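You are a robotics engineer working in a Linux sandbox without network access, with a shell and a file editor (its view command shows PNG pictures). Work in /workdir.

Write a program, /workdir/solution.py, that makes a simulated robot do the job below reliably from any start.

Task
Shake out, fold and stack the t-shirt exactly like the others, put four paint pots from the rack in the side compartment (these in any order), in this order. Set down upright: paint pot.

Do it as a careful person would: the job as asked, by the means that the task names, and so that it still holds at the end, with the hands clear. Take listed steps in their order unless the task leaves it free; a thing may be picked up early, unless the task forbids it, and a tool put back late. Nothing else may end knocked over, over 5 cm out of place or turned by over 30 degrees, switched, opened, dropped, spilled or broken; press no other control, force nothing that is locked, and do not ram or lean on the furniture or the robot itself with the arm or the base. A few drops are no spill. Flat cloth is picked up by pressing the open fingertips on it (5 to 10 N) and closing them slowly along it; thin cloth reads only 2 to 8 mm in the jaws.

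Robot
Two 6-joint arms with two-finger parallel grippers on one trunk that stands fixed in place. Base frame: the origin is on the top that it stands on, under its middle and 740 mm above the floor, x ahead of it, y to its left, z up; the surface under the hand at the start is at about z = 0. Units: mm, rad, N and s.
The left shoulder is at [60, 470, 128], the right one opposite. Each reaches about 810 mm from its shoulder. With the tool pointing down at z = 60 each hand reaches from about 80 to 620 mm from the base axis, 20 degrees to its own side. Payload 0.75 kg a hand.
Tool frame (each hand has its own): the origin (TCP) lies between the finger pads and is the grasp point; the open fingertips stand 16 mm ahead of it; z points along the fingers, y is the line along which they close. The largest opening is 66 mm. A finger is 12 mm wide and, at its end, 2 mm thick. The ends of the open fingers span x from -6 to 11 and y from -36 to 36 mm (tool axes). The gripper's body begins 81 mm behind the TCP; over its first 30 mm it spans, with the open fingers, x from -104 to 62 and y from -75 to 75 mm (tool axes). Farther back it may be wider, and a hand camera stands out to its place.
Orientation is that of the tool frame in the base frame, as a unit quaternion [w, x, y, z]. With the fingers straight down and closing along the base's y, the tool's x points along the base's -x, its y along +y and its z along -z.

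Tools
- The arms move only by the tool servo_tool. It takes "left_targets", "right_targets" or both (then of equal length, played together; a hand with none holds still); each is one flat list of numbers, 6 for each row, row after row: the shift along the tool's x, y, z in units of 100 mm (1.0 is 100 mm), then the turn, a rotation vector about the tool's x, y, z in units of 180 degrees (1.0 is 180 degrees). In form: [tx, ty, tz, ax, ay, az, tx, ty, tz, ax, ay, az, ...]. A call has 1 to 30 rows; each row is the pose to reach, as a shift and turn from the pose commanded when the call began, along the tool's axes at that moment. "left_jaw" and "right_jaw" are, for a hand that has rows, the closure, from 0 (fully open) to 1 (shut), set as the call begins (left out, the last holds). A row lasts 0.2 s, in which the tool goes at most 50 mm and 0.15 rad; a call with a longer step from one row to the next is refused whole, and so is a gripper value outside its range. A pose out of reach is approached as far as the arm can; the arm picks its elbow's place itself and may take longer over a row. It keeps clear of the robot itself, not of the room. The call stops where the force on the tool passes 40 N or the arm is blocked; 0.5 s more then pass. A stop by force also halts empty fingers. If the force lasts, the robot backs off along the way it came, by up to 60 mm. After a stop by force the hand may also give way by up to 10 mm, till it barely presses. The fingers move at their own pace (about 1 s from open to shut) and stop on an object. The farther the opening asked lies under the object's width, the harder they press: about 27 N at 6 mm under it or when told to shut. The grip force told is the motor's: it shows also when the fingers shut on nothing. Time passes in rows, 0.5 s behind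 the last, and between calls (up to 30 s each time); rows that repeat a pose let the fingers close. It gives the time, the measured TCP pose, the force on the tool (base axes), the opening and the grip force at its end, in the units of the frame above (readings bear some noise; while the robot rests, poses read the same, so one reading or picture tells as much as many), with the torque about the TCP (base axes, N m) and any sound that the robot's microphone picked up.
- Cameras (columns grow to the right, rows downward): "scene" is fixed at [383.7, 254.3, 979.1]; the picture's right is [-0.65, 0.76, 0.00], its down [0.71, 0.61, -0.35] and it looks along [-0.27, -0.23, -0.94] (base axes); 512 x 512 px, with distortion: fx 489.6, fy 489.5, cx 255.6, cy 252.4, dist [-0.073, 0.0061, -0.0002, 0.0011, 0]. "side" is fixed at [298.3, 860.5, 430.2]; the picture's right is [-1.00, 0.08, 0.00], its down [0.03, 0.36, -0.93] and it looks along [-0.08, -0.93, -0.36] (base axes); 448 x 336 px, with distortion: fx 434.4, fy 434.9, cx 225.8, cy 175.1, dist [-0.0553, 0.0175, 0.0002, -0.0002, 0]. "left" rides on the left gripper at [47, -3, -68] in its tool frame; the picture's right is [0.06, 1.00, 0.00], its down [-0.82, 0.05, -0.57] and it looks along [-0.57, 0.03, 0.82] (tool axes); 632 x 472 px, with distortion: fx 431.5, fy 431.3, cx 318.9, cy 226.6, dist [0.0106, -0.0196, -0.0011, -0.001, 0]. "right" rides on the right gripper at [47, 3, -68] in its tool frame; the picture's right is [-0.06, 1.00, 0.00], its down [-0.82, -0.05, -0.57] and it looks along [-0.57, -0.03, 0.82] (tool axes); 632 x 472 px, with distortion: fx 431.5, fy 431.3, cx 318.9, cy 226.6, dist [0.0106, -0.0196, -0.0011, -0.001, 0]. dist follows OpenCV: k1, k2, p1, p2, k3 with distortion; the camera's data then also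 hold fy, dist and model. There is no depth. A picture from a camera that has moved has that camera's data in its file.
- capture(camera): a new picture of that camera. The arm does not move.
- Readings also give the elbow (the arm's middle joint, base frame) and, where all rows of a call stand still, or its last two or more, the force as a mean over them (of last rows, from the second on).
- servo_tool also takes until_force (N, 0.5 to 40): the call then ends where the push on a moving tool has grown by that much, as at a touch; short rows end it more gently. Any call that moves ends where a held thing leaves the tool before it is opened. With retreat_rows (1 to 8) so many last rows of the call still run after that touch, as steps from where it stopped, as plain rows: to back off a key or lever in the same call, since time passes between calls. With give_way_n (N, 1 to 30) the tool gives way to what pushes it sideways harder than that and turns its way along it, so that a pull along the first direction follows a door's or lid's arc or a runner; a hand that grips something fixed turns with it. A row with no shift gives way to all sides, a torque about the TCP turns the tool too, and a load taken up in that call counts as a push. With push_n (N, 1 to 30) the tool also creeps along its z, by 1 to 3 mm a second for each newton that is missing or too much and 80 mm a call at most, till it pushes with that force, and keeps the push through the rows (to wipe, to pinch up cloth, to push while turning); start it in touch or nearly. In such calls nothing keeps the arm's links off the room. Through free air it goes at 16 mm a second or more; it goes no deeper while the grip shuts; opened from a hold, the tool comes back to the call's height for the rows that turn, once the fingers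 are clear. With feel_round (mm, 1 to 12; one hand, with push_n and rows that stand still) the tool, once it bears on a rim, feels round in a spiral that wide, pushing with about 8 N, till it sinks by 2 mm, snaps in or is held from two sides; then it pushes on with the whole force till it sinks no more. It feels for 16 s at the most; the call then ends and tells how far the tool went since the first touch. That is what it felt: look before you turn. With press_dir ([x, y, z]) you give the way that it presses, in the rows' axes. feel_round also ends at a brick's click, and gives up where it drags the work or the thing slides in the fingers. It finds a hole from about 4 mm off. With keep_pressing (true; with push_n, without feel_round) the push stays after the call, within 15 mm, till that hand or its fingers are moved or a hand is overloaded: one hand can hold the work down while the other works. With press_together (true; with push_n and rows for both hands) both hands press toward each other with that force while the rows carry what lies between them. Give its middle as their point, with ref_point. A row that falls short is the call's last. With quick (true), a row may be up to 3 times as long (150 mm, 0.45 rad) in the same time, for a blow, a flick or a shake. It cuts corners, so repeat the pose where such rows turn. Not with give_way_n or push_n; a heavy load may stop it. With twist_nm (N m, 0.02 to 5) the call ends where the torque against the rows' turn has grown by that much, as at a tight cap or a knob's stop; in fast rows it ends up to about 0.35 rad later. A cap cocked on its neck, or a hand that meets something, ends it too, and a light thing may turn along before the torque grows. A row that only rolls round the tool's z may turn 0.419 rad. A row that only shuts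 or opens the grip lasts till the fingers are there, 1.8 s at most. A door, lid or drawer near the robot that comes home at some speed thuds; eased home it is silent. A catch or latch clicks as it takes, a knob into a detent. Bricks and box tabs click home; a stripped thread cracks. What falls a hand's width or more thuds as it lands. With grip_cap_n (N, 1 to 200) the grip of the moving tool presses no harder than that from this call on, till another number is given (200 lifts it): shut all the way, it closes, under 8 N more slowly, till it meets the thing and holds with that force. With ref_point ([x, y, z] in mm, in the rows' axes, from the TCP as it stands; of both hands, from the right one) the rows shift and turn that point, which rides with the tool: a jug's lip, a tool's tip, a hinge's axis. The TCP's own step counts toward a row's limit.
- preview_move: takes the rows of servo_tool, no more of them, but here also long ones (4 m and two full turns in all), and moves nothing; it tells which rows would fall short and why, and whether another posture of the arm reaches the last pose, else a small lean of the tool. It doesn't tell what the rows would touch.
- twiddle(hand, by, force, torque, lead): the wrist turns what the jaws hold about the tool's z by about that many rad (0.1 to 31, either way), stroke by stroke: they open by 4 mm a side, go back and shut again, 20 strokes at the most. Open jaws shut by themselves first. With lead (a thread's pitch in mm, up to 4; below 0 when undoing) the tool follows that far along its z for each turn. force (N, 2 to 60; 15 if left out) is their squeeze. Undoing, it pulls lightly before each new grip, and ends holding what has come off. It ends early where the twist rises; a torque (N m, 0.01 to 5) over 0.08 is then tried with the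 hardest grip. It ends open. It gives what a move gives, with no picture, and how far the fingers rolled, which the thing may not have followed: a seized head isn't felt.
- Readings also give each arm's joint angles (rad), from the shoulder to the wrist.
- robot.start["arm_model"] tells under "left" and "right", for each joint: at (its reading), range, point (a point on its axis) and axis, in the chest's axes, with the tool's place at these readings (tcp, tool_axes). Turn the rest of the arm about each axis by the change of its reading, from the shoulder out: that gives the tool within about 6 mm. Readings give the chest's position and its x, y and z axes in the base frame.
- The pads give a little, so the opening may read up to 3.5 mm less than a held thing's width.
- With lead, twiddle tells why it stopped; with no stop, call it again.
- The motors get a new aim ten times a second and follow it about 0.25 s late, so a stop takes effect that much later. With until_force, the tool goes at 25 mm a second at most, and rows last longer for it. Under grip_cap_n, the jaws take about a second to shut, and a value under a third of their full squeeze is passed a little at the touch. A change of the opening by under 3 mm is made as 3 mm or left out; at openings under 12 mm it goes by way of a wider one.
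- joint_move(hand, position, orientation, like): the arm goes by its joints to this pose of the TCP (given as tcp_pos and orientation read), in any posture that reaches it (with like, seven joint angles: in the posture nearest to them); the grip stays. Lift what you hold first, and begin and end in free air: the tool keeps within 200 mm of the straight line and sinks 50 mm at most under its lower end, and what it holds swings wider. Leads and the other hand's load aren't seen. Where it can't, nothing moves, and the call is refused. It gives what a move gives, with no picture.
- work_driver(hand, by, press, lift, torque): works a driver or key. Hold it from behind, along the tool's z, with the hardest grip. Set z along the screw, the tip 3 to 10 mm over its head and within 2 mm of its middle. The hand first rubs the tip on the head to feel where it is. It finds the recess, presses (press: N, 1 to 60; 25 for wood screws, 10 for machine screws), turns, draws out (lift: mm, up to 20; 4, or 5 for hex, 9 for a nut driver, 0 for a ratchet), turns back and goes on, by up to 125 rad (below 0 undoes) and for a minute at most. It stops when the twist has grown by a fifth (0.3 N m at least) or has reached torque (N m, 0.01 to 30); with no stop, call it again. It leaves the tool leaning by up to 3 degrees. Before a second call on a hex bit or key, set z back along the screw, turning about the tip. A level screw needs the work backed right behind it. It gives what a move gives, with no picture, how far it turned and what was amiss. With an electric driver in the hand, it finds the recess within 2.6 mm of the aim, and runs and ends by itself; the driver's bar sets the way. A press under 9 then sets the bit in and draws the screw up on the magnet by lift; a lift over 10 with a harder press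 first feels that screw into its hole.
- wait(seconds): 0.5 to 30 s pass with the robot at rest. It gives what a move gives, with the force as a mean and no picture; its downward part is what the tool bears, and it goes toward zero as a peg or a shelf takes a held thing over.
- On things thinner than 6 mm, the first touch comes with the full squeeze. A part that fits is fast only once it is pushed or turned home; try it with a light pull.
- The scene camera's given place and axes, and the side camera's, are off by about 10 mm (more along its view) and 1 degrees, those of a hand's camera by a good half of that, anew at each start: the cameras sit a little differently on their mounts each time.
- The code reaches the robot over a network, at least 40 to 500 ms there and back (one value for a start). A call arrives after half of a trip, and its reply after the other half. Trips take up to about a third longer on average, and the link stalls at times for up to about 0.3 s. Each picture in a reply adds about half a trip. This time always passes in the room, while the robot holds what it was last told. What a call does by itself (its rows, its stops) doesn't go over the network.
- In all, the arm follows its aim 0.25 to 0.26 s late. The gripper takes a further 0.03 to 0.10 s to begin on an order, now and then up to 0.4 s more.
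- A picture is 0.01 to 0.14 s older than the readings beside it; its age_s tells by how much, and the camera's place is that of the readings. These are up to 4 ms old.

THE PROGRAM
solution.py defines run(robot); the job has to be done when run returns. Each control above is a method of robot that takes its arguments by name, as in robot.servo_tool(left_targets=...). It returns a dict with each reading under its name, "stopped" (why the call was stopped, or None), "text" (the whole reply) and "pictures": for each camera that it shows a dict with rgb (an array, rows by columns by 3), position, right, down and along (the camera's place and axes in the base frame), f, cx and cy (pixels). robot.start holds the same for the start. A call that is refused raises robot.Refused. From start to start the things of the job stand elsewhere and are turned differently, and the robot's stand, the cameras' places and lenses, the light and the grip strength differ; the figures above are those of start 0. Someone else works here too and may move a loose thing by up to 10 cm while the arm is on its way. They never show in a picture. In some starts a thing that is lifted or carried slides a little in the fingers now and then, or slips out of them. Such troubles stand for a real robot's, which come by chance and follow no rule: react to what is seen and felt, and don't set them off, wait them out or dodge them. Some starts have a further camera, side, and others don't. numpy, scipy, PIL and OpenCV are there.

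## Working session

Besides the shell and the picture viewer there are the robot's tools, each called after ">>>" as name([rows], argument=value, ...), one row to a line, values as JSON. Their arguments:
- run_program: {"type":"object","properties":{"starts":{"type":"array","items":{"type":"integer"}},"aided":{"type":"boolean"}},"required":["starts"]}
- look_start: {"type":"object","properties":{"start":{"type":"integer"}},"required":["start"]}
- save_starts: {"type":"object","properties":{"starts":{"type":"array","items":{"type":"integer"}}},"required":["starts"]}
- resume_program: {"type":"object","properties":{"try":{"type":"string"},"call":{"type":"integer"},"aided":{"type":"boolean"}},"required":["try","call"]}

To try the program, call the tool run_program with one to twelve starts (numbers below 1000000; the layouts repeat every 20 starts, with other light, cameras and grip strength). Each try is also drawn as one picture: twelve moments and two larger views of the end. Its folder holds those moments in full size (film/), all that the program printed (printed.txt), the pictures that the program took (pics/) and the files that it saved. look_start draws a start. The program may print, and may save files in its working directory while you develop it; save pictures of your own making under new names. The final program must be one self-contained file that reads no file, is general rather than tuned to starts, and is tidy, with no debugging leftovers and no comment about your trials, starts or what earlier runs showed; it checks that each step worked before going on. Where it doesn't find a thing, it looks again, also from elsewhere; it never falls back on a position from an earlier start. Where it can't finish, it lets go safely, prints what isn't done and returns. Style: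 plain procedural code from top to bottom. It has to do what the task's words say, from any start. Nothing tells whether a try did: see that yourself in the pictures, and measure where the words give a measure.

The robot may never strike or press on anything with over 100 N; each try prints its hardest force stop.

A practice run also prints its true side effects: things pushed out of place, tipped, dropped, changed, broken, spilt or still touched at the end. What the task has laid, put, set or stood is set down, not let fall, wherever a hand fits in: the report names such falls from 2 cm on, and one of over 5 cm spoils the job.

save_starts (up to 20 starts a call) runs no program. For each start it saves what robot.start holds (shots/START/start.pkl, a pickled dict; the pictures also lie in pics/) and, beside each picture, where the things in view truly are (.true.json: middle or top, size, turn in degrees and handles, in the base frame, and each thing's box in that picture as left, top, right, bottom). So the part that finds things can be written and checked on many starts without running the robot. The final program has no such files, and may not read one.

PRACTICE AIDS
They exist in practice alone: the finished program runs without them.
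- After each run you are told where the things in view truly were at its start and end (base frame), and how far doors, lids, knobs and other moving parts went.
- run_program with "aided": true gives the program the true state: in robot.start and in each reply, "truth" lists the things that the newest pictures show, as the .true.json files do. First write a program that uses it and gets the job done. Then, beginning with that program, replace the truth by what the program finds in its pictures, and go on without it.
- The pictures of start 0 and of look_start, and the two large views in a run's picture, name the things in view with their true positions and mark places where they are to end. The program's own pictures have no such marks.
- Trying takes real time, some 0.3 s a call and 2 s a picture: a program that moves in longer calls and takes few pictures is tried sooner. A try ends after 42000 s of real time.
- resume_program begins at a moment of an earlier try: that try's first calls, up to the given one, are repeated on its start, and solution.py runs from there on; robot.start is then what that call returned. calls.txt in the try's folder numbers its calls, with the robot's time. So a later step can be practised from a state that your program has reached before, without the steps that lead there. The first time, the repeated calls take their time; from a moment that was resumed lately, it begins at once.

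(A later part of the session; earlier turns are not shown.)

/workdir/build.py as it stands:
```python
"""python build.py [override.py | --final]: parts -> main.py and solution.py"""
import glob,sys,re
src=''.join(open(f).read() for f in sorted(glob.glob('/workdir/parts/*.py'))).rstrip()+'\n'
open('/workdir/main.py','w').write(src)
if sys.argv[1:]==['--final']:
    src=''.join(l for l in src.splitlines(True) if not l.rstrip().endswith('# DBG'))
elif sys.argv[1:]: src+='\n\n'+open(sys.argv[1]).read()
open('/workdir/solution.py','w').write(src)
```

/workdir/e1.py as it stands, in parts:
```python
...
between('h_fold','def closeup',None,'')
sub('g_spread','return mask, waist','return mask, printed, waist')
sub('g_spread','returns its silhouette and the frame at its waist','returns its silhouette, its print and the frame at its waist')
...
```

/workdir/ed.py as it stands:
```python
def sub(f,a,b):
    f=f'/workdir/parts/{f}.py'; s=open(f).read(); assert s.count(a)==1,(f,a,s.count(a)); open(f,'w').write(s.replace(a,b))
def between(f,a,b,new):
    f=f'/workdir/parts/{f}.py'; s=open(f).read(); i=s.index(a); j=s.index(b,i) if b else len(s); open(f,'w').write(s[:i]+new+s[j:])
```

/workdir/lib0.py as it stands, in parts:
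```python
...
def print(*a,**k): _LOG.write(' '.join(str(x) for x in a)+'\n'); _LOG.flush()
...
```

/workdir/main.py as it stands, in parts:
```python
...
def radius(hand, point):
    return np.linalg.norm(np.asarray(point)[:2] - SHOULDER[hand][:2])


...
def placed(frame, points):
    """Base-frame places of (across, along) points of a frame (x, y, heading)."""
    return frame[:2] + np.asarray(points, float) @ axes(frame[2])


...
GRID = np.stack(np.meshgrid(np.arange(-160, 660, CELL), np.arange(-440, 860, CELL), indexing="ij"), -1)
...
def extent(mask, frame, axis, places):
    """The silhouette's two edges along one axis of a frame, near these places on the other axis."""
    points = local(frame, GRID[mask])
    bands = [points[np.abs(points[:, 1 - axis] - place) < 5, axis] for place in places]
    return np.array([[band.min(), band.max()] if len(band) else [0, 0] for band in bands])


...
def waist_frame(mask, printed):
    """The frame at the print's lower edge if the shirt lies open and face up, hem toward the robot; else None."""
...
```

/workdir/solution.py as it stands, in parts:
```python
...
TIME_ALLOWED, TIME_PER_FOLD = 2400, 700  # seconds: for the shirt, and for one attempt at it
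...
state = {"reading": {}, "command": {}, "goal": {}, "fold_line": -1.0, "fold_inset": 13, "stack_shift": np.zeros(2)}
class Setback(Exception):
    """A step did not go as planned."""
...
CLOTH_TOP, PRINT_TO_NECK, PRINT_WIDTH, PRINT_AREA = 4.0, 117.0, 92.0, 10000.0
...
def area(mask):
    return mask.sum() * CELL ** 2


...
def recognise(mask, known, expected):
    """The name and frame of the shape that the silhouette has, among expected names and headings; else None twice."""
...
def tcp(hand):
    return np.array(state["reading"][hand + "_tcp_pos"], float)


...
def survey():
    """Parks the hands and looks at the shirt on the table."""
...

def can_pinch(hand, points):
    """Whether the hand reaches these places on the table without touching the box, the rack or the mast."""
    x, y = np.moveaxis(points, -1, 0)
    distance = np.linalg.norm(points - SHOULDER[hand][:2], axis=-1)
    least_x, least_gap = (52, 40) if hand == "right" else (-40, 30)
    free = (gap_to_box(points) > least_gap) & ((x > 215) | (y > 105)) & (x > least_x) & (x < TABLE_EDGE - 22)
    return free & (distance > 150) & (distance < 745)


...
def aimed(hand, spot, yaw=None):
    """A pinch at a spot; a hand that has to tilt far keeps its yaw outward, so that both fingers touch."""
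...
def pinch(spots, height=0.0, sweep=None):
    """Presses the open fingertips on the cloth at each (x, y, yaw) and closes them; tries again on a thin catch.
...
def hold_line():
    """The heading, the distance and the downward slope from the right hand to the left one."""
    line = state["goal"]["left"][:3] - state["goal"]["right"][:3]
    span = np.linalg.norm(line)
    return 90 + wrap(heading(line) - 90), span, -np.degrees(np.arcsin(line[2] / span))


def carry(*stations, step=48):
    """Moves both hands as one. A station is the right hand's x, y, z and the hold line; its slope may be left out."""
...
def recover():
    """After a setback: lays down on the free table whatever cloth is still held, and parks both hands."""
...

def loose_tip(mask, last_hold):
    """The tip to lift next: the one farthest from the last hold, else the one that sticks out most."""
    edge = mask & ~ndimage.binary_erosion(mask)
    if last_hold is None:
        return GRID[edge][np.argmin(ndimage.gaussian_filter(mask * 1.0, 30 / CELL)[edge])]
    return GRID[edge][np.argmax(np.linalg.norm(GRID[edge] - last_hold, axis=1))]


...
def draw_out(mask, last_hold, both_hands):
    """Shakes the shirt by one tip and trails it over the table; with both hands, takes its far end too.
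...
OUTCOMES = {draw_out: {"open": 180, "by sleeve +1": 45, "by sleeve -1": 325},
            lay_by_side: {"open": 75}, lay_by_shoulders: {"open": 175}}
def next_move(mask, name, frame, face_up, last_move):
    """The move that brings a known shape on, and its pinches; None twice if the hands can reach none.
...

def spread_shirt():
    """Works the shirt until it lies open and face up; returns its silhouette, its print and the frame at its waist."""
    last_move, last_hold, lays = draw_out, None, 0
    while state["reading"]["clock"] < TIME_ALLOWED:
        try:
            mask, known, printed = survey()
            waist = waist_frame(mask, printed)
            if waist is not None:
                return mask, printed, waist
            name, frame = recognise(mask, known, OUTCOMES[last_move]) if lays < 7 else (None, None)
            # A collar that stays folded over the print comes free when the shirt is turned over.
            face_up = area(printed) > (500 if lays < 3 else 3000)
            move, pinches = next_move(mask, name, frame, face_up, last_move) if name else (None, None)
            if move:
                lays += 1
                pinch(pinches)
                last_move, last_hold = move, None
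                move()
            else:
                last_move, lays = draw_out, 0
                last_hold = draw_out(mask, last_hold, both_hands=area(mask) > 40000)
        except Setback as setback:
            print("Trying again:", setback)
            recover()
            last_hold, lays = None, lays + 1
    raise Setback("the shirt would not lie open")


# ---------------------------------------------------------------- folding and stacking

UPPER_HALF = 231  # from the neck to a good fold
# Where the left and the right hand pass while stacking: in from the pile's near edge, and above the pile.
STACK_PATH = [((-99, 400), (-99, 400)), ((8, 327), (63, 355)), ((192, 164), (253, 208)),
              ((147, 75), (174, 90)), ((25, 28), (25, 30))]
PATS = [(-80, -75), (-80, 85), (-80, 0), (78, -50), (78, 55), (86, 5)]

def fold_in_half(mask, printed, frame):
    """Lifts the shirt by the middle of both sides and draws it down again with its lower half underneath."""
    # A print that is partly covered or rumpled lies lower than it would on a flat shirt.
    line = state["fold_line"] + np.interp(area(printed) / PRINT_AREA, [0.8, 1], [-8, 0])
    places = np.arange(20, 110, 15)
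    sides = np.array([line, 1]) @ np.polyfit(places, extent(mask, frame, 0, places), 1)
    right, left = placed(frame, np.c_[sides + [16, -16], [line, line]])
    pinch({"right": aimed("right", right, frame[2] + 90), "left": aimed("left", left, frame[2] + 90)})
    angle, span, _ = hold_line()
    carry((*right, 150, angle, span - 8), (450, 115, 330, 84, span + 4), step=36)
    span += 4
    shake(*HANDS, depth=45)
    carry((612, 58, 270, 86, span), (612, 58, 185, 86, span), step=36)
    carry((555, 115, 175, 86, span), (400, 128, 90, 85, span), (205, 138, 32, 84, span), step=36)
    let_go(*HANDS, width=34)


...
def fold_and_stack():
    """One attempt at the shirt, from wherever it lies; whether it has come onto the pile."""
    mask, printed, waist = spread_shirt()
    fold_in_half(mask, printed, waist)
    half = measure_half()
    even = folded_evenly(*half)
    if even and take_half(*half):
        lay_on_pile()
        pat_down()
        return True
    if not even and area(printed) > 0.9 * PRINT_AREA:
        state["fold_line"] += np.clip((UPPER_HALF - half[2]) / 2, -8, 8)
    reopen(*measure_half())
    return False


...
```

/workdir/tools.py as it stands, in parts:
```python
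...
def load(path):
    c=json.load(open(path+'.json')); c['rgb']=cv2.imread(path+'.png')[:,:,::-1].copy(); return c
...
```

View /workdir/v/d.png

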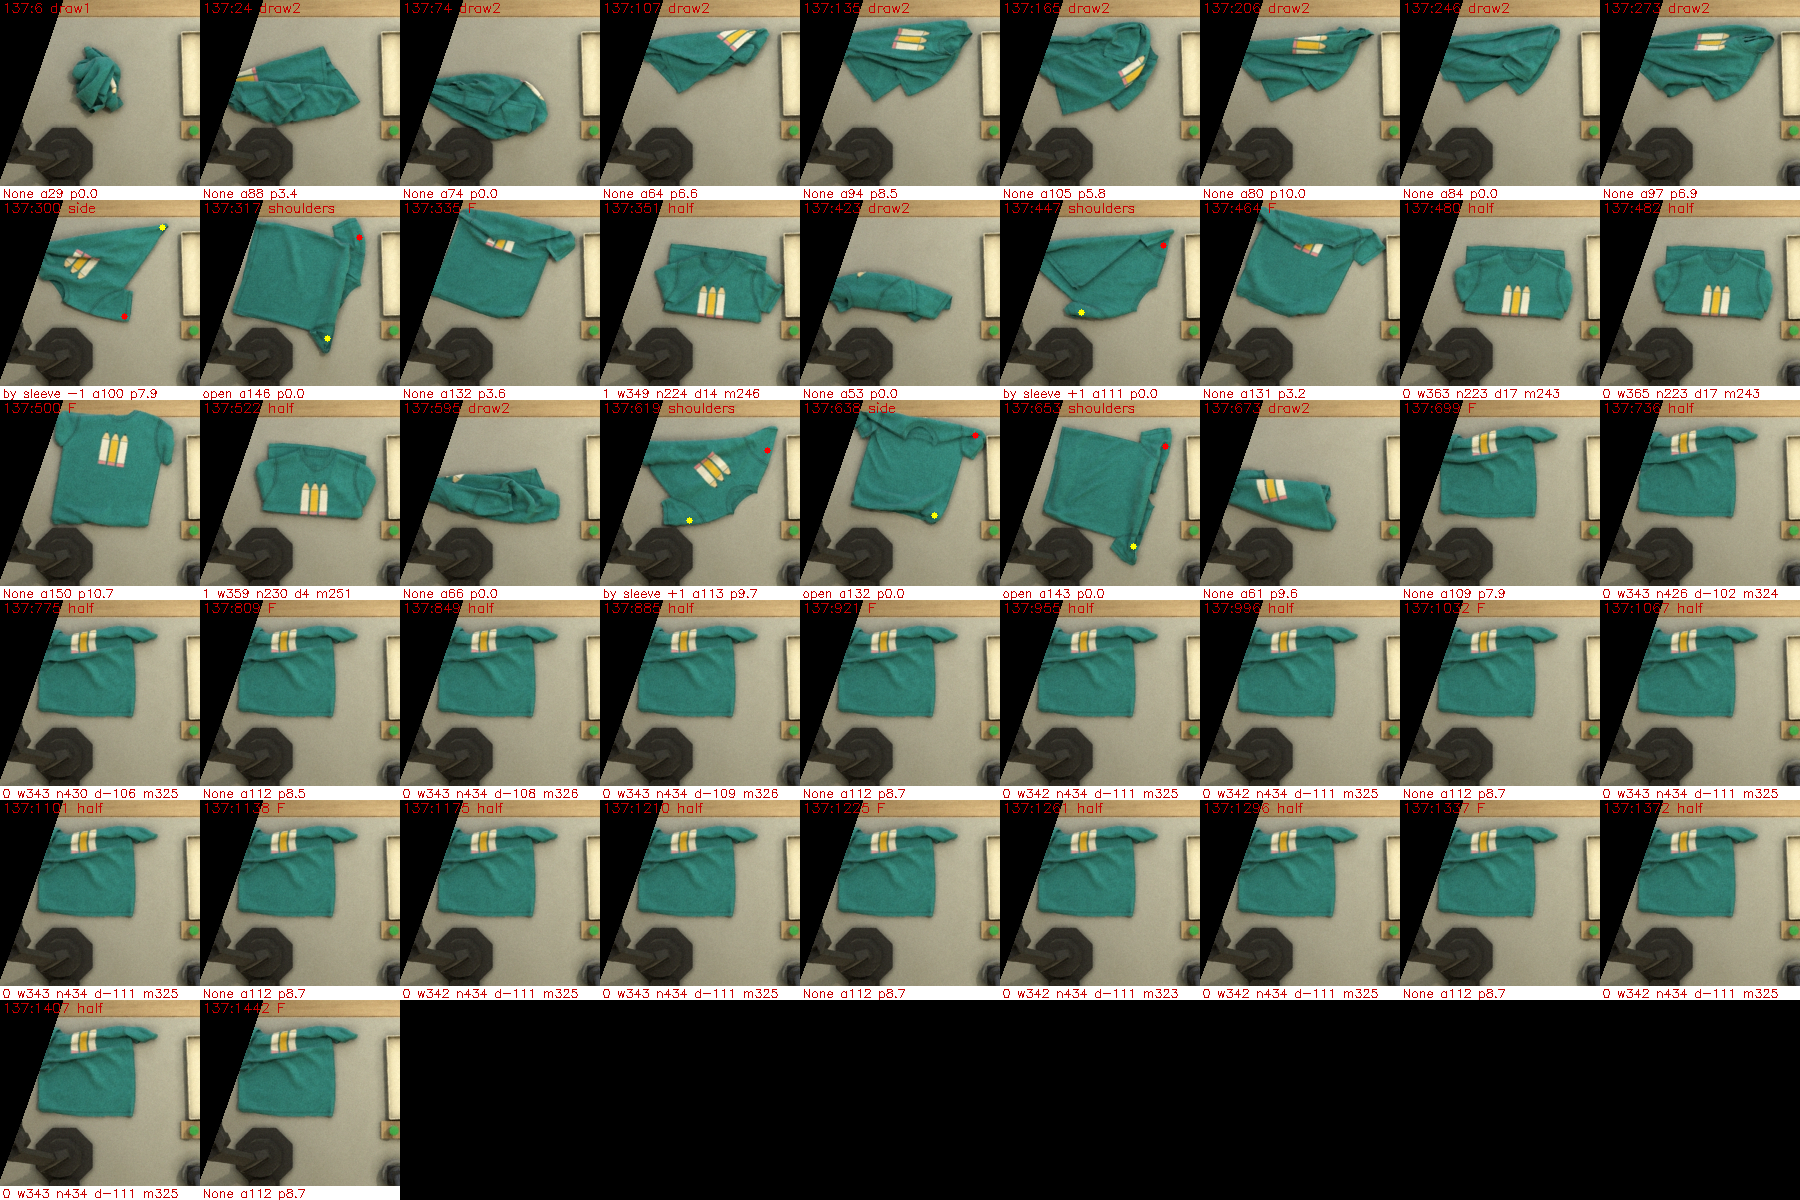

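View /workdir/v/a.png

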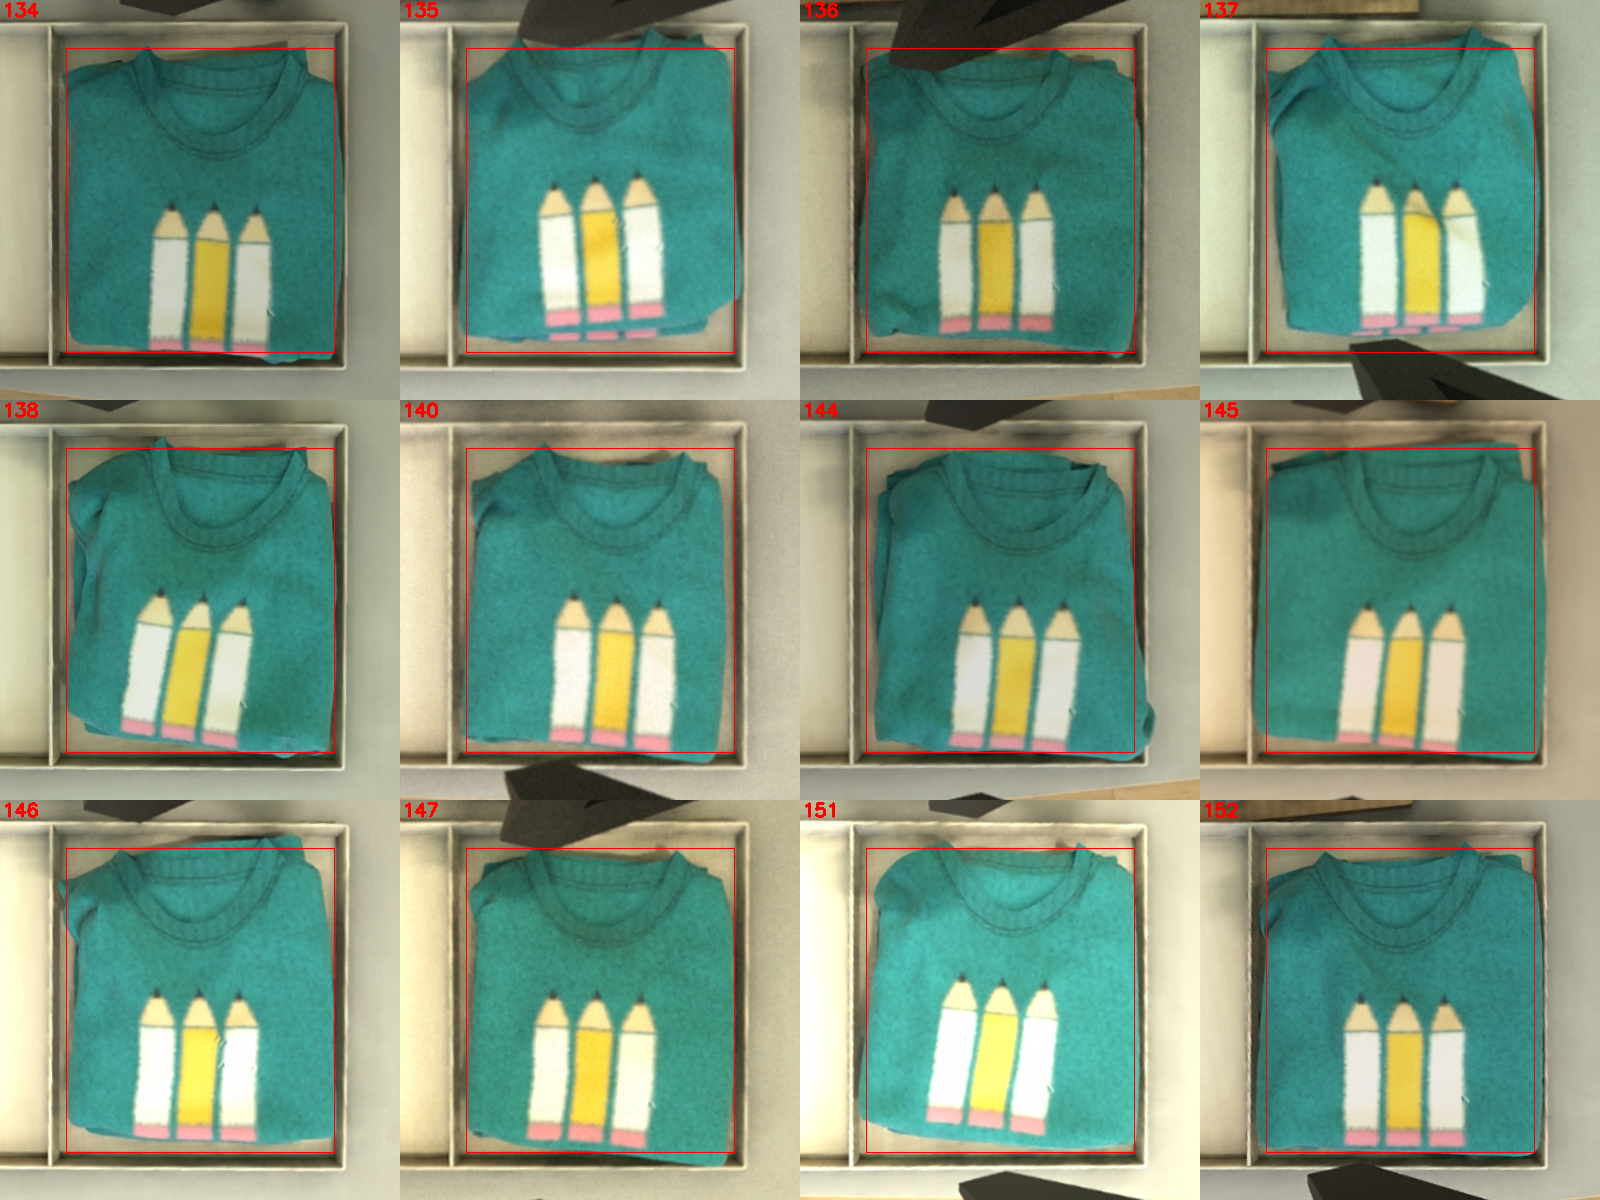

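View /workdir/v/c.png

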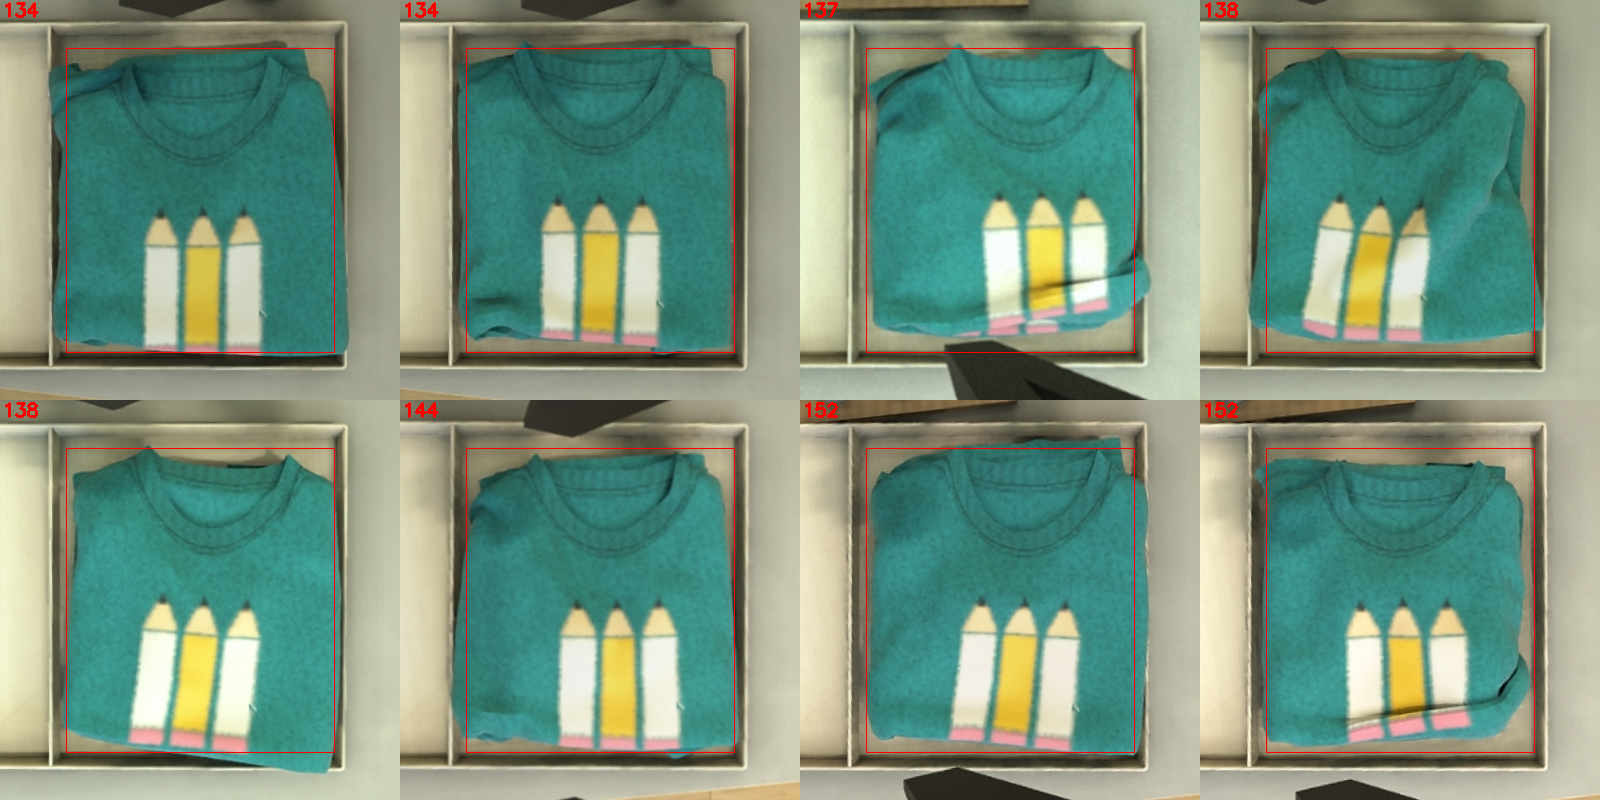

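```bash
cd /workdir && for r in 050 051 052; do for d in runs/${r}_start*; do echo $d $(tail -1 $d/calls.txt) first $(stat -c %y $d/pics/003_scene.png | cut -c12-19) last $(stat -c %y $d/film.png | cut -c12-19); done; done; python - <<'EOF'
import glob,pickle,numpy as np,solution as M
sh=M.GRID.shape[:2]; un=lambda b:np.unpackbits(b)[:sh[0]*sh[1]].reshape(sh)>0
R=[]
for f in sorted(glob.glob('seq_05*_*.pkl')):
    o=pickle.load(open(f,'rb'))
    for i,a in enumerate(o[:-1]):
        if a['kind']!='F' or a['n']>800 and '137' in f: continue
        mask=un(a['mask']); w=M.waist_frame(mask,un(a['printed']))
        places=np.arange(20,110,15); sides=np.array([-5,1])@np.polyfit(places,M.extent(mask,w,0,places),1); r,l=M.placed(w,np.c_[sides+[16,-16],[-5,-5]])
        R.append((round(M.radius('right',r)),f[4:-4],a['n'],o[i+1]['n']-a['n'],np.int32(r).tolist(),np.int32(l).tolist(),a['note'],o[i+1]['note']))
for r in sorted(R)[-14:]: print(*r)
EOF
```

```text
runs/050_start112 566 1005.8 s capture first 00:00:00 last 00:00:00
runs/050_start113 795 1508.2 s capture first last 00:00:00
runs/050_start114 275 495.5 s capture first 00:00:00 last 00:00:00
runs/050_start115 226 440.8 s capture first last 00:00:00
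runs/050_start116 402 754.9 s capture first last 00:00:00
runs/050_start117 229 422.9 s capture first last 00:00:00
runs/050_start118 505 901.3 s capture first 00:00:00 last 00:00:00
runs/050_start119 601 1110.2 s capture first last 00:00:00
runs/050_start120 449 751.5 s capture first last 00:00:00
runs/050_start124 586 1061.5 s capture first last 00:00:00
runs/050_start125 231 374.4 s capture first 00:00:00 last 00:00:00
runs/050_start129 840 1644.7 s capture first last 00:00:00
runs/051_start121 277 523.0 s capture first last 00:00:00
runs/051_start122 271 464.0 s capture first 00:00:00 last 00:00:00
runs/051_start123 515 954.7 s capture first last 00:00:00
runs/051_start126 650 1375.1 s capture first last 00:00:00
runs/051_start127 287 465.6 s capture first last 00:00:00
runs/051_start128 340 609.3 s capture first last 00:00:00
runs/051_start130 345 622.7 s capture first last 00:00:00
runs/051_start131 1237 2295.4 s capture first last 00:00:00
runs/051_start132 336 637.3 s capture first last 00:00:00
runs/051_start133 737 1442.1 s capture first last 00:00:00
runs/051_start139 477 882.7 s capture first last 00:00:00
runs/051_start149 368 685.1 s capture first last 00:00:00
runs/052_start134 698 1331.7 s capture first 00:00:00 last 00:00:00
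runs/052_start135 447 895.0 s capture first last 00:00:00
runs/052_start136 340 595.2 s capture first 00:00:00 last 00:00:00
runs/052_start137 1526 2527.7 s capture first last 00:00:00
runs/052_start138 960 1720.1 s capture first last 00:00:00
runs/052_start140 210 353.2 s capture first last 00:00:00
runs/052_start144 551 1010.9 s capture first last 00:00:00
runs/052_start145 274 454.3 s capture first 00:00:00 last 00:00:00
runs/052_start146 307 557.9 s capture first last 00:00:00
runs/052_start147 279 440.0 s capture first last 00:00:00
runs/052_start151 270 478.6 s capture first last 00:00:00
runs/052_start152 736 1450.6 s capture first last 00:00:00
718 050_113 461 16 [360, 181] [439, 479] None a137 p7.6 1 w353 n222 d21 m248
718 050_124 483 16 [377, 173] [455, 475] None a147 p10.6 1 w355 n227 d1 m247
718 050_125 103 21 [380, 171] [434, 472] None a133 p6.3 1 w354 n231 d-5 m243
718 051_133 428 16 [384, 170] [427, 490] None a153 p9.4 1 w360 n230 d5 m244
720 051_133 364 16 [391, 168] [461, 475] None a140 p6.6 1 w362 n222 d18 m248
721 050_118 383 18 [398, 167] [434, 482] None a146 p7.3 1 w363 n231 d3 m242
726 052_137 464 16 [372, 185] [506, 469] None a131 p3.2 0 w363 n223 d17 m243
728 051_126 534 24 [407, 170] [410, 485] None a124 p9.5 1 w359 n237 d-13 m246
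728 051_132 222 17 [410, 168] [500, 478] None a136 p10.3 1 w362 n226 d21 m248
730 050_116 290 18 [366, 191] [435, 488] None a134 p7.3 1 w347 n232 d0 m241
744 052_137 335 16 [387, 198] [503, 486] None a132 p3.6 1 w349 n224 d14 m246
746 050_117 99 24 [376, 205] [478, 493] None a134 p4.3 1 w357 n227 d12 m240
755 050_129 705 23 [406, 200] [479, 511] None a140 p10.3 1 w359 n229 d8 m242
802 052_137 699 37 [438, 236] [423, 542] None a109 p7.9 0 w343 n426 d-102 m324stat: cannot statx 'runs/050_start113/pics/003_scene.png': No such file or directory
stat: cannot statx 'runs/050_start115/pics/003_scene.png': No such file or directory
stat: cannot statx 'runs/050_start116/pics/003_scene.png': No such file or directory
stat: cannot statx 'runs/050_start117/pics/003_scene.png': No such file or directory
stat: cannot statx 'runs/050_start119/pics/003_scene.png': No such file or directory
stat: cannot statx 'runs/050_start120/pics/003_scene.png': No such file or directory
stat: cannot statx 'runs/050_start124/pics/003_scene.png': No such file or directory
stat: cannot statx 'runs/050_start129/pics/003_scene.png': No such file or directory
stat: cannot statx 'runs/051_start121/pics/003_scene.png': No such file or directory
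stat: cannot statx 'runs/051_start123/pics/003_scene.png': No such file or directory
stat: cannot statx 'runs/051_start126/pics/003_scene.png': No such file or directory
stat: cannot statx 'runs/051_start127/pics/003_scene.png': No such file or directory
stat: cannot statx 'runs/051_start128/pics/003_scene.png': No such file or directory
stat: cannot statx 'runs/051_start130/pics/003_scene.png': No such file or directory
stat: cannot statx 'runs/051_start131/pics/003_scene.png': No such file or directory
stat: cannot statx 'runs/051_start132/pics/003_scene.png': No such file or directory
stat: cannot statx 'runs/051_start133/pics/003_scene.png': No such file or directory
stat: cannot statx 'runs/051_start139/pics/003_scene.png': No such file or directory
stat: cannot statx 'runs/051_start149/pics/003_scene.png': No such file or directory
stat: cannot statx 'runs/052_start135/pics/003_scene.png': No such file or directory
stat: cannot statx 'runs/052_start137/pics/003_scene.png': No such file or directory
stat: cannot statx 'runs/052_start138/pics/003_scene.png': No such file or directory
stat: cannot statx 'runs/052_start140/pics/003_scene.png': No such file or directory
stat: cannot statx 'runs/052_start144/pics/003_scene.png': No such file or directory
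stat: cannot statx 'runs/052_start146/pics/003_scene.png': No such file or directory
stat: cannot statx 'runs/052_start147/pics/003_scene.png': No such file or directory
stat: cannot statx 'runs/052_start151/pics/003_scene.png': No such file or directory
stat: cannot statx 'runs/052_start152/pics/003_scene.png': No such file or directory
```

```bash
cd /workdir && python - <<'EOF'
from ed import *
sub('f_cloth','def can_pinch(hand, points):','def can_pinch(hand, points, reach=745):')
sub('f_cloth','(distance < 745)','(distance < reach)')
sub('g_spread','def loose_tip(','''def by_waist(mask, printed):
    """Pinches at the middle of both sides if the shirt lies open, face up and within reach; else None."""
    frame = waist_frame(mask, printed)
    if frame is None:
        return None
    # A print that is partly covered or rumpled lies lower than it would on a flat shirt.
    line = state["fold_line"] + np.interp(area(printed) / PRINT_AREA, [0.8, 1], [-8, 0])
    places = np.arange(20, 110, 15)
    sides = np.array([line, 1]) @ np.polyfit(places, extent(mask, frame, 0, places), 1)
    spots = dict(zip(("right", "left"), placed(frame, np.c_[sides + [16, -16], [line, line]])))
    if not all(can_pinch(hand, spot, reach=762) for hand, spot in spots.items()):
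        return None
    return {hand: aimed(hand, spot, frame[2] + 90) for hand, spot in spots.items()}


def loose_tip(''')
between('g_spread','def spread_shirt(',None,'''def spread_shirt():
    """Works the shirt until it lies open and face up, and pinches it by the waist; returns the cells of its print."""
    last_move, last_hold, lays, setbacks = draw_out, None, 0, 0
    while state["reading"]["clock"] < TIME_ALLOWED:
        try:
            mask, known, printed = survey()
            # After several setbacks in a row the shirt is taken somewhere else.
            waist = by_waist(mask, printed) if setbacks < 2 else None
            if waist:
                pinch(waist)
                return printed
            name, frame = recognise(mask, known, OUTCOMES[last_move]) if lays < 7 and setbacks < 3 else (None, None)
            log('ROUND', name, frame, 'area', area(mask), 'print', area(printed))  # DBG
            # A collar that stays folded over the print comes free when the shirt is turned over.
            face_up = area(printed) > (500 if lays < 3 else 3000)
            move, pinches = next_move(mask, name, frame, face_up, last_move) if name else (None, None)
            if move:
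                lays += 1
                pinch(pinches)
                last_move, last_hold = move, None
                move()
            else:
                last_move, lays = draw_out, 0
                last_hold = draw_out(mask, last_hold, both_hands=area(mask) > 40000)
            setbacks = 0
        except Setback as setback:
            print("Trying again:", setback)
            log('SETBACK', setback)  # DBG
            last_hold = tcp("left")[:2] if setbacks else None
            setbacks += 1
            recover()
    raise Setback("the shirt would not lie open")

''')
between('h_fold','def fold_in_half(','    angle, span, _ = hold_line()','''def fold_in_half():
    """Lifts the shirt by its waist and draws it down again with its lower half underneath."""
''')
sub('h_fold','carry((*right, 150, angle, span - 8),','carry((*state["goal"]["right"][:2], 150, angle, span - 8),')
sub('h_fold','''    mask, printed, waist = spread_shirt()
    fold_in_half(mask, printed, waist)
''','''    printed = spread_shirt()
    fold_in_half()
''')
EOF
python build.py --final; python lint.py; diff final_052.py solution.py
cat > t51.py <<'EOF'
import glob,pickle,numpy as np,solution as M,final_052 as O
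sh=M.GRID.shape[:2]; un=lambda b:np.unpackbits(b)[:sh[0]*sh[1]].reshape(sh)>0
class Stop(Exception): pass
same=0
for f in sorted(glob.glob('seq_05*_*.pkl')):
    for a in pickle.load(open(f,'rb')):
        mask,printed=un(a['mask']),un(a['printed']); M.state['box']=a['box']; w=O.waist_frame(mask,printed); new=M.by_waist(mask,printed)
        if w is None: assert new is None; continue
        got=[]
        def p(s): got.append(s); raise Stop
        O.pinch=p
        try: O.fold_in_half(mask,printed,w)
        except Stop: pass
        if new is None: print('now refused',f,a['n'],end='; ')
        else: assert list(new)==list(got[0]) and all(np.allclose(new[h],got[0][h]) for h in new); same+=1
print('\nsame pinches',same)
for f,n in (('seq_052_137.pkl',699),('seq_052_137.pkl',1442),('seq_052_137.pkl',500)):
    a=[a for a in pickle.load(open(f,'rb')) if a['n']==n][0]; M.state.update(box=a['box'],wall=a['wall']); M.state['reading']['clock']=2400-7
    M.survey=lambda:(un(a['mask']),un(a['known']),un(a['printed'])); M.recover=lambda:None; M.print=lambda *a:None
    def p(s):
        M.state['reading']['clock']+=1; M.state['reading']['left_tcp_pos']=[*s['left'][:2],18]; print('  ',{h:(np.int32(q[:2]).tolist(),round(M.radius(h,q))) for h,q in s.items()}); raise M.Setback('x')
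    M.pinch=p; print(n)
    try: M.spread_shirt()
    except M.Setback as e: print('  ',e)
EOF
python t51.py
```

```text
unused top: ['run'] dups []
[]
778c778
< def can_pinch(hand, points):
---
> def can_pinch(hand, points, reach=745):
784c784
<     return free & (distance > 150) & (distance < 745)
---
>     return free & (distance > 150) & (distance < reach)
972a973,987
> def by_waist(mask, printed):
>     """Pinches at the middle of both sides if the shirt lies open, face up and within reach; else None."""
>     frame = waist_frame(mask, printed)
>     if frame is None:
>         return None
>     # A print that is partly covered or rumpled lies lower than it would on a flat shirt.
>     line = state["fold_line"] + np.interp(area(printed) / PRINT_AREA, [0.8, 1], [-8, 0])
>     places = np.arange(20, 110, 15)
>     sides = np.array([line, 1]) @ np.polyfit(places, extent(mask, frame, 0, places), 1)
>     spots = dict(zip(("right", "left"), placed(frame, np.c_[sides + [16, -16], [line, line]])))
>     if not all(can_pinch(hand, spot, reach=762) for hand, spot in spots.items()):
>         return None
>     return {hand: aimed(hand, spot, frame[2] + 90) for hand, spot in spots.items()}
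> 
> 
1071,1072c1086,1087
<     """Works the shirt until it lies open and face up; returns its silhouette, its print and the frame at its waist."""
<     last_move, last_hold, lays = draw_out, None, 0
---
>     """Works the shirt until it lies open and face up, and pinches it by the waist; returns the cells of its print."""
>     last_move, last_hold, lays, setbacks = draw_out, None, 0, 0
1076,1079c1091,1096
<             waist = waist_frame(mask, printed)
<             if waist is not None:
<                 return mask, printed, waist
<             name, frame = recognise(mask, known, OUTCOMES[last_move]) if lays < 7 else (None, None)
---
>             # After several setbacks in a row the shirt is taken somewhere else.
>             waist = by_waist(mask, printed) if setbacks < 2 else None
>             if waist:
>                 pinch(waist)
>                 return printed
>             name, frame = recognise(mask, known, OUTCOMES[last_move]) if lays < 7 and setbacks < 3 else (None, None)
1090a1108
>             setbacks = 0
1092a1111,1112
>             last_hold = tcp("left")[:2] if setbacks else None
>             setbacks += 1
1094d1113
<             last_hold, lays = None, lays + 1
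1097d1115
< 
1107,1114c1125,1126
< def fold_in_half(mask, printed, frame):
<     """Lifts the shirt by the middle of both sides and draws it down again with its lower half underneath."""
<     # A print that is partly covered or rumpled lies lower than it would on a flat shirt.
<     line = state["fold_line"] + np.interp(area(printed) / PRINT_AREA, [0.8, 1], [-8, 0])
<     places = np.arange(20, 110, 15)
<     sides = np.array([line, 1]) @ np.polyfit(places, extent(mask, frame, 0, places), 1)
<     right, left = placed(frame, np.c_[sides + [16, -16], [line, line]])
<     pinch({"right": aimed("right", right, frame[2] + 90), "left": aimed("left", left, frame[2] + 90)})
---
> def fold_in_half():
>     """Lifts the shirt by its waist and draws it down again with its lower half underneath."""
1116c1128
<     carry((*right, 150, angle, span - 8), (450, 115, 330, 84, span + 4), step=36)
---
>     carry((*state["goal"]["right"][:2], 150, angle, span - 8), (450, 115, 330, 84, span + 4), step=36)
1214,1215c1226,1227
<     mask, printed, waist = spread_shirt()
<     fold_in_half(mask, printed, waist)
---
>     printed = spread_shirt()
>     fold_in_half()
now refused seq_052_137.pkl 699; now refused seq_052_137.pkl 736; now refused seq_052_137.pkl 775; now refused seq_052_137.pkl 809; now refused seq_052_137.pkl 849; now refused seq_052_137.pkl 885; now refused seq_052_137.pkl 921; now refused seq_052_137.pkl 955; now refused seq_052_137.pkl 996; now refused seq_052_137.pkl 1032; now refused seq_052_137.pkl 1067; now refused seq_052_137.pkl 1101; now refused seq_052_137.pkl 1138; now refused seq_052_137.pkl 1175; now refused seq_052_137.pkl 1210; now refused seq_052_137.pkl 1225; now refused seq_052_137.pkl 1261; now refused seq_052_137.pkl 1296; now refused seq_052_137.pkl 1337;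 now refused seq_052_137.pkl 1372; now refused seq_052_137.pkl 1407; now refused seq_052_137.pkl 1442; 
same pinches 66
699
   {'left': ([492, 151], 537)}
   {'left': ([492, 151], 537)}
   {'left': ([231, 542], 187)}
   {'left': ([496, 153], 539)}
   {'left': ([231, 542], 187)}
   {'left': ([496, 153], 539)}
   {'left': ([231, 542], 187)}
   the shirt would not lie open
1442
   {'left': ([492, 151], 537)}
   {'left': ([492, 151], 537)}
   {'left': ([236, 549], 194)}
   {'left': ([496, 153], 539)}
   {'left': ([236, 549], 194)}
   {'left': ([496, 153], 539)}
   {'left': ([236, 549], 194)}
   the shirt would not lie open
500
   {'right': ([357, 148], 687), 'left': ([417, 464], 357)}
   {'right': ([357, 148], 687), 'left': ([417, 464], 357)}
   {'right': ([525, 109], 743), 'left': ([537, 488], 478)}
   {'left': ([182, 179], 315)}
   {'left': ([536, 474], 476)}
   {'left': ([182, 179], 315)}
   {'left': ([536, 474], 476)}
   the shirt would not lie open
```

```bash
cd /workdir && cp solution.py final_053.py && rm -rf parts_053 && cp -r parts parts_053 && md5sum solution.py && sed -n '1112,1122p' solution.py
```

```text
99893da7ae79eb2ecbd1c25520e6d6d9  solution.py
            setbacks += 1
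            recover()
    raise Setback("the shirt would not lie open")

# ---------------------------------------------------------------- folding and stacking

UPPER_HALF = 231  # from the neck to a good fold
# Where the left and the right hand pass while stacking: in from the pile's near edge, and above the pile.
STACK_PATH = [((-99, 400), (-99, 400)), ((8, 327), (63, 355)), ((192, 164), (253, 208)),
              ((147, 75), (174, 90)), ((25, 28), (25, 30))]
PATS = [(-80, -75), (-80, 85), (-80, 0), (78, -50), (78, 55), (86, 5)]
```

```bash
cd /workdir && echo >> parts/g_spread.py && python build.py --final && python lint.py && cp solution.py final_053.py && cp parts/* parts_053/ && md5sum solution.py && sed -n '1113,1118p' solution.py && grep -n "DBG\|log(" solution.py | grep -v "np.log" ; python -c "import solution"
```

```text
unused top: ['run'] dups []
[]
f99f58487e8096bcec0bb1a326ccea94  solution.py
            recover()
    raise Setback("the shirt would not lie open")


# ---------------------------------------------------------------- folding and stacking
```

>>> run_program(starts=[141,142,148,157], aided=false)

```text
start 141: the program ran to its end; ended at 632 s after 376 calls; force stops 0; side effects: none; picture: runs/053_start141/film.png
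truly, at the start (base frame, mm): teal t-shirt middle [315.0, 335.0, 30.0], its own corners (two of the hem, then the upper outer ends) [[244.0, 298.0, 2.0], [327.0, 307.0, 5.0], [364.0, 264.0, 1.0], [215.0, 364.0, 1.0]], the middle of its top edge [404.0, 383.0, 9.0], 17% lying open; paint pot middle [140.0, -189.0, 30.0], turned 91.0 degrees; side compartment top [371.0, -31.0, 4.0], turned 90.0 degrees; paint pot middle [136.0, -9.0, 30.0], turned 91.0 degrees; paint pot middle [139.0, -129.0, 30.0], turned 91.0 degrees; paint pot middle [137.0, -69.0, 30.0], turned 91.0 degrees; folded t-shirt middle [374.0, -203.0, 35.0], turned 90.0 degrees; gift box middle [370.0, -156.0, 15.0], turned 90.0 degrees; folded t-shirt middle [368.0, -204.0, 14.0], turned 89.0 degrees; rack middle [138.0, -99.0, 5.0], turned 91.0 degrees
truly, at the end (base frame, mm): teal t-shirt middle [381.0, -191.0, 59.0], its own corners (two of the hem, then the upper outer ends) [[272.0, -190.0, 47.0], [279.0, -152.0, 47.0], [375.0, -233.0, 55.0], [357.0, -146.0, 46.0]], the middle of its top edge [264.0, -214.0, 52.0], 25% lying open; paint pot middle [416.0, -30.0, 28.0], turned 1.0 degrees; side compartment top [371.0, -30.0, 4.0], turned 90.0 degrees; paint pot middle [365.0, -31.0, 28.0], turned 1.0 degrees; paint pot middle [316.0, -30.0, 28.0], turned 1.0 degrees; paint pot middle [267.0, -31.0, 28.0], turned 1.0 degrees; folded t-shirt middle [374.0, -202.0, 35.0], turned 90.0 degrees; folded t-shirt middle [368.0, -204.0, 14.0], turned 89.0 degrees; gift box middle [370.0, -155.0, 15.0], turned 90.0 degrees; rack middle [136.0, -109.0, 5.0], turned 91.0 degrees
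Trying again: the t-shirt does not lie neatly on the pile (creased)
The t-shirt is stacked and the four pots are in the side compartment.

start 142: the program ran to its end; ended at 1517 s after 750 calls; force stops 0; side effects: none; picture: runs/053_start142/film.png
truly, at the start (base frame, mm): teal t-shirt middle [324.0, 345.0, 30.0], its own corners (two of the hem, then the upper outer ends) [[391.0, 390.0, 2.0], [310.0, 372.0, 5.0], [268.0, 411.0, 1.0], [427.0, 328.0, 1.0]], the middle of its top edge [241.0, 288.0, 9.0], 17% lying open; paint pot middle [150.0, -110.0, 30.0], turned 89.0 degrees; side compartment top [358.0, -20.0, 4.0], turned 89.0 degrees; paint pot middle [151.0, -50.0, 30.0], turned 89.0 degrees; paint pot middle [148.0, -170.0, 30.0], turned 89.0 degrees; paint pot middle [153.0, 10.0, 30.0], turned 89.0 degrees; folded t-shirt middle [359.0, -192.0, 35.0], turned 90.0 degrees; gift box middle [356.0, -145.0, 15.0], turned 89.0 degrees; folded t-shirt middle [353.0, -193.0, 14.0], turned 88.0 degrees; rack middle [150.0, -80.0, 5.0], turned 89.0 degrees
truly, at the end (base frame, mm): teal t-shirt middle [365.0, -188.0, 57.0], its own corners (two of the hem, then the upper outer ends) [[258.0, -185.0, 47.0], [248.0, -104.0, 38.0], [387.0, -215.0, 64.0], [328.0, -157.0, 46.0]], the middle of its top edge [254.0, -178.0, 62.0], 28% lying open; paint pot middle [401.0, -22.0, 28.0], turned -3.0 degrees; side compartment top [359.0, -20.0, 4.0], turned 89.0 degrees; paint pot middle [352.0, -22.0, 28.0], turned -3.0 degrees; paint pot middle [301.0, -18.0, 28.0], turned -3.0 degrees; paint pot middle [250.0, -17.0, 28.0], turned -9.0 degrees; folded t-shirt middle [360.0, -192.0, 35.0], turned 90.0 degrees; folded t-shirt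 middle [353.0, -193.0, 14.0], turned 88.0 degrees; gift box middle [356.0, -145.0, 15.0], turned 89.0 degrees
Trying again: the t-shirt does not lie neatly on the pile (sticks out)
The t-shirt is stacked and the four pots are in the side compartment.

start 148: the program ran to its end; ended at 1229 s after 696 calls; force stops 0; side effects: none; picture: runs/053_start148/film.png
truly, at the start (base frame, mm): teal t-shirt middle [314.0, 337.0, 30.0], its own corners (two of the hem, then the upper outer ends) [[234.0, 328.0, 2.0], [314.0, 307.0, 5.0], [334.0, 253.0, 1.0], [230.0, 400.0, 1.0]], the middle of its top edge [414.0, 350.0, 9.0], 17% lying open; paint pot middle [137.0, -183.0, 30.0], turned 83.0 degrees; side compartment top [370.0, -28.0, 4.0], turned 89.0 degrees; paint pot middle [144.0, -124.0, 30.0], turned 83.0 degrees; paint pot middle [151.0, -64.0, 30.0], turned 83.0 degrees; paint pot middle [158.0, -4.0, 30.0], turned 83.0 degrees; folded t-shirt middle [370.0, -200.0, 35.0], turned 89.0 degrees; gift box middle [367.0, -154.0, 15.0], turned 89.0 degrees; folded t-shirt middle [364.0, -201.0, 14.0], turned 88.0 degrees; rack middle [147.0, -94.0, 5.0], turned 83.0 degrees
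truly, at the end (base frame, mm): teal t-shirt middle [370.0, -201.0, 58.0], its own corners (two of the hem, then the upper outer ends) [[269.0, -199.0, 47.0], [256.0, -137.0, 46.0], [362.0, -225.0, 62.0], [355.0, -171.0, 46.0]], the middle of its top edge [253.0, -184.0, 51.0], 27% lying open; paint pot middle [411.0, -28.0, 28.0], turned -8.0 degrees; side compartment top [370.0, -28.0, 4.0], turned 89.0 degrees; paint pot middle [359.0, -26.0, 28.0], turned -8.0 degrees; paint pot middle [312.0, -26.0, 28.0], turned -8.0 degrees; paint pot middle [261.0, -26.0, 28.0], turned -8.0 degrees; folded t-shirt middle [370.0, -200.0, 35.0], turned 89.0 degrees; folded t-shirt middle [364.0, -201.0, 14.0], turned 88.0 degrees; gift box middle [367.0, -153.0, 15.0], turned 89.0 degrees
Trying again: the t-shirt does not lie neatly on the pile (rumpled)
The t-shirt is stacked and the four pots are in the side compartment.

start 157: the program ran to its end; ended at 726 s after 473 calls; force stops 0; side effects: none; picture: runs/053_start157/film.png
truly, at the start (base frame, mm): teal t-shirt middle [322.0, 346.0, 30.0], its own corners (two of the hem, then the upper outer ends) [[371.0, 410.0, 2.0], [300.0, 367.0, 5.0], [248.0, 390.0, 1.0], [426.0, 363.0, 1.0]], the middle of its top edge [262.0, 265.0, 9.0], 18% lying open; paint pot middle [155.0, -50.0, 30.0], turned 90.0 degrees; side compartment top [355.0, 1.0, 4.0], turned 92.0 degrees; paint pot middle [155.0, -170.0, 30.0], turned 90.0 degrees; paint pot middle [155.0, 10.0, 30.0], turned 90.0 degrees; paint pot middle [155.0, -110.0, 30.0], turned 90.0 degrees; folded t-shirt middle [364.0, -171.0, 35.0], turned 92.0 degrees; gift box middle [359.0, -125.0, 15.0], turned 92.0 degrees; folded t-shirt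 middle [356.0, -175.0, 14.0], turned 91.0 degrees; rack middle [155.0, -80.0, 5.0], turned 90.0 degrees
truly, at the end (base frame, mm): teal t-shirt middle [372.0, -174.0, 57.0], its own corners (two of the hem, then the upper outer ends) [[243.0, -183.0, 46.0], [261.0, -134.0, 47.0], [355.0, -198.0, 58.0], [373.0, -136.0, 47.0]], the middle of its top edge [260.0, -192.0, 61.0], 27% lying open; paint pot middle [409.0, 5.0, 28.0], turned 1.0 degrees; side compartment top [354.0, -1.0, 4.0], turned 92.0 degrees; paint pot middle [364.0, 1.0, 28.0], turned -3.0 degrees; paint pot middle [312.0, 1.0, 28.0], turned -6.0 degrees; paint pot middle [155.0, -170.0, 30.0], turned 90.0 degrees; folded t-shirt middle [363.0, -173.0, 35.0], turned 92.0 degrees; folded t-shirt middle [355.0, -177.0, 14.0], turned 91.0 degrees; gift box middle [358.0, -127.0, 15.0], turned 92.0 degrees
Trying again: the fingers did not catch the cloth
  return _methods._mean(a, axis=axis, dtype=dtype,
  ret = um.true_divide(
Trying again: the red pot is not where it was
Trying again: the red pot is not where it was
Trying again: the red pot is not where it was
Trying again: the red pot is not where it was
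Trying again: the red pot is not where it was
Trying again: the red pot is not where it was
Trying again: the red pot is not where it was
Not done: the red pot is not in the side compartment
```

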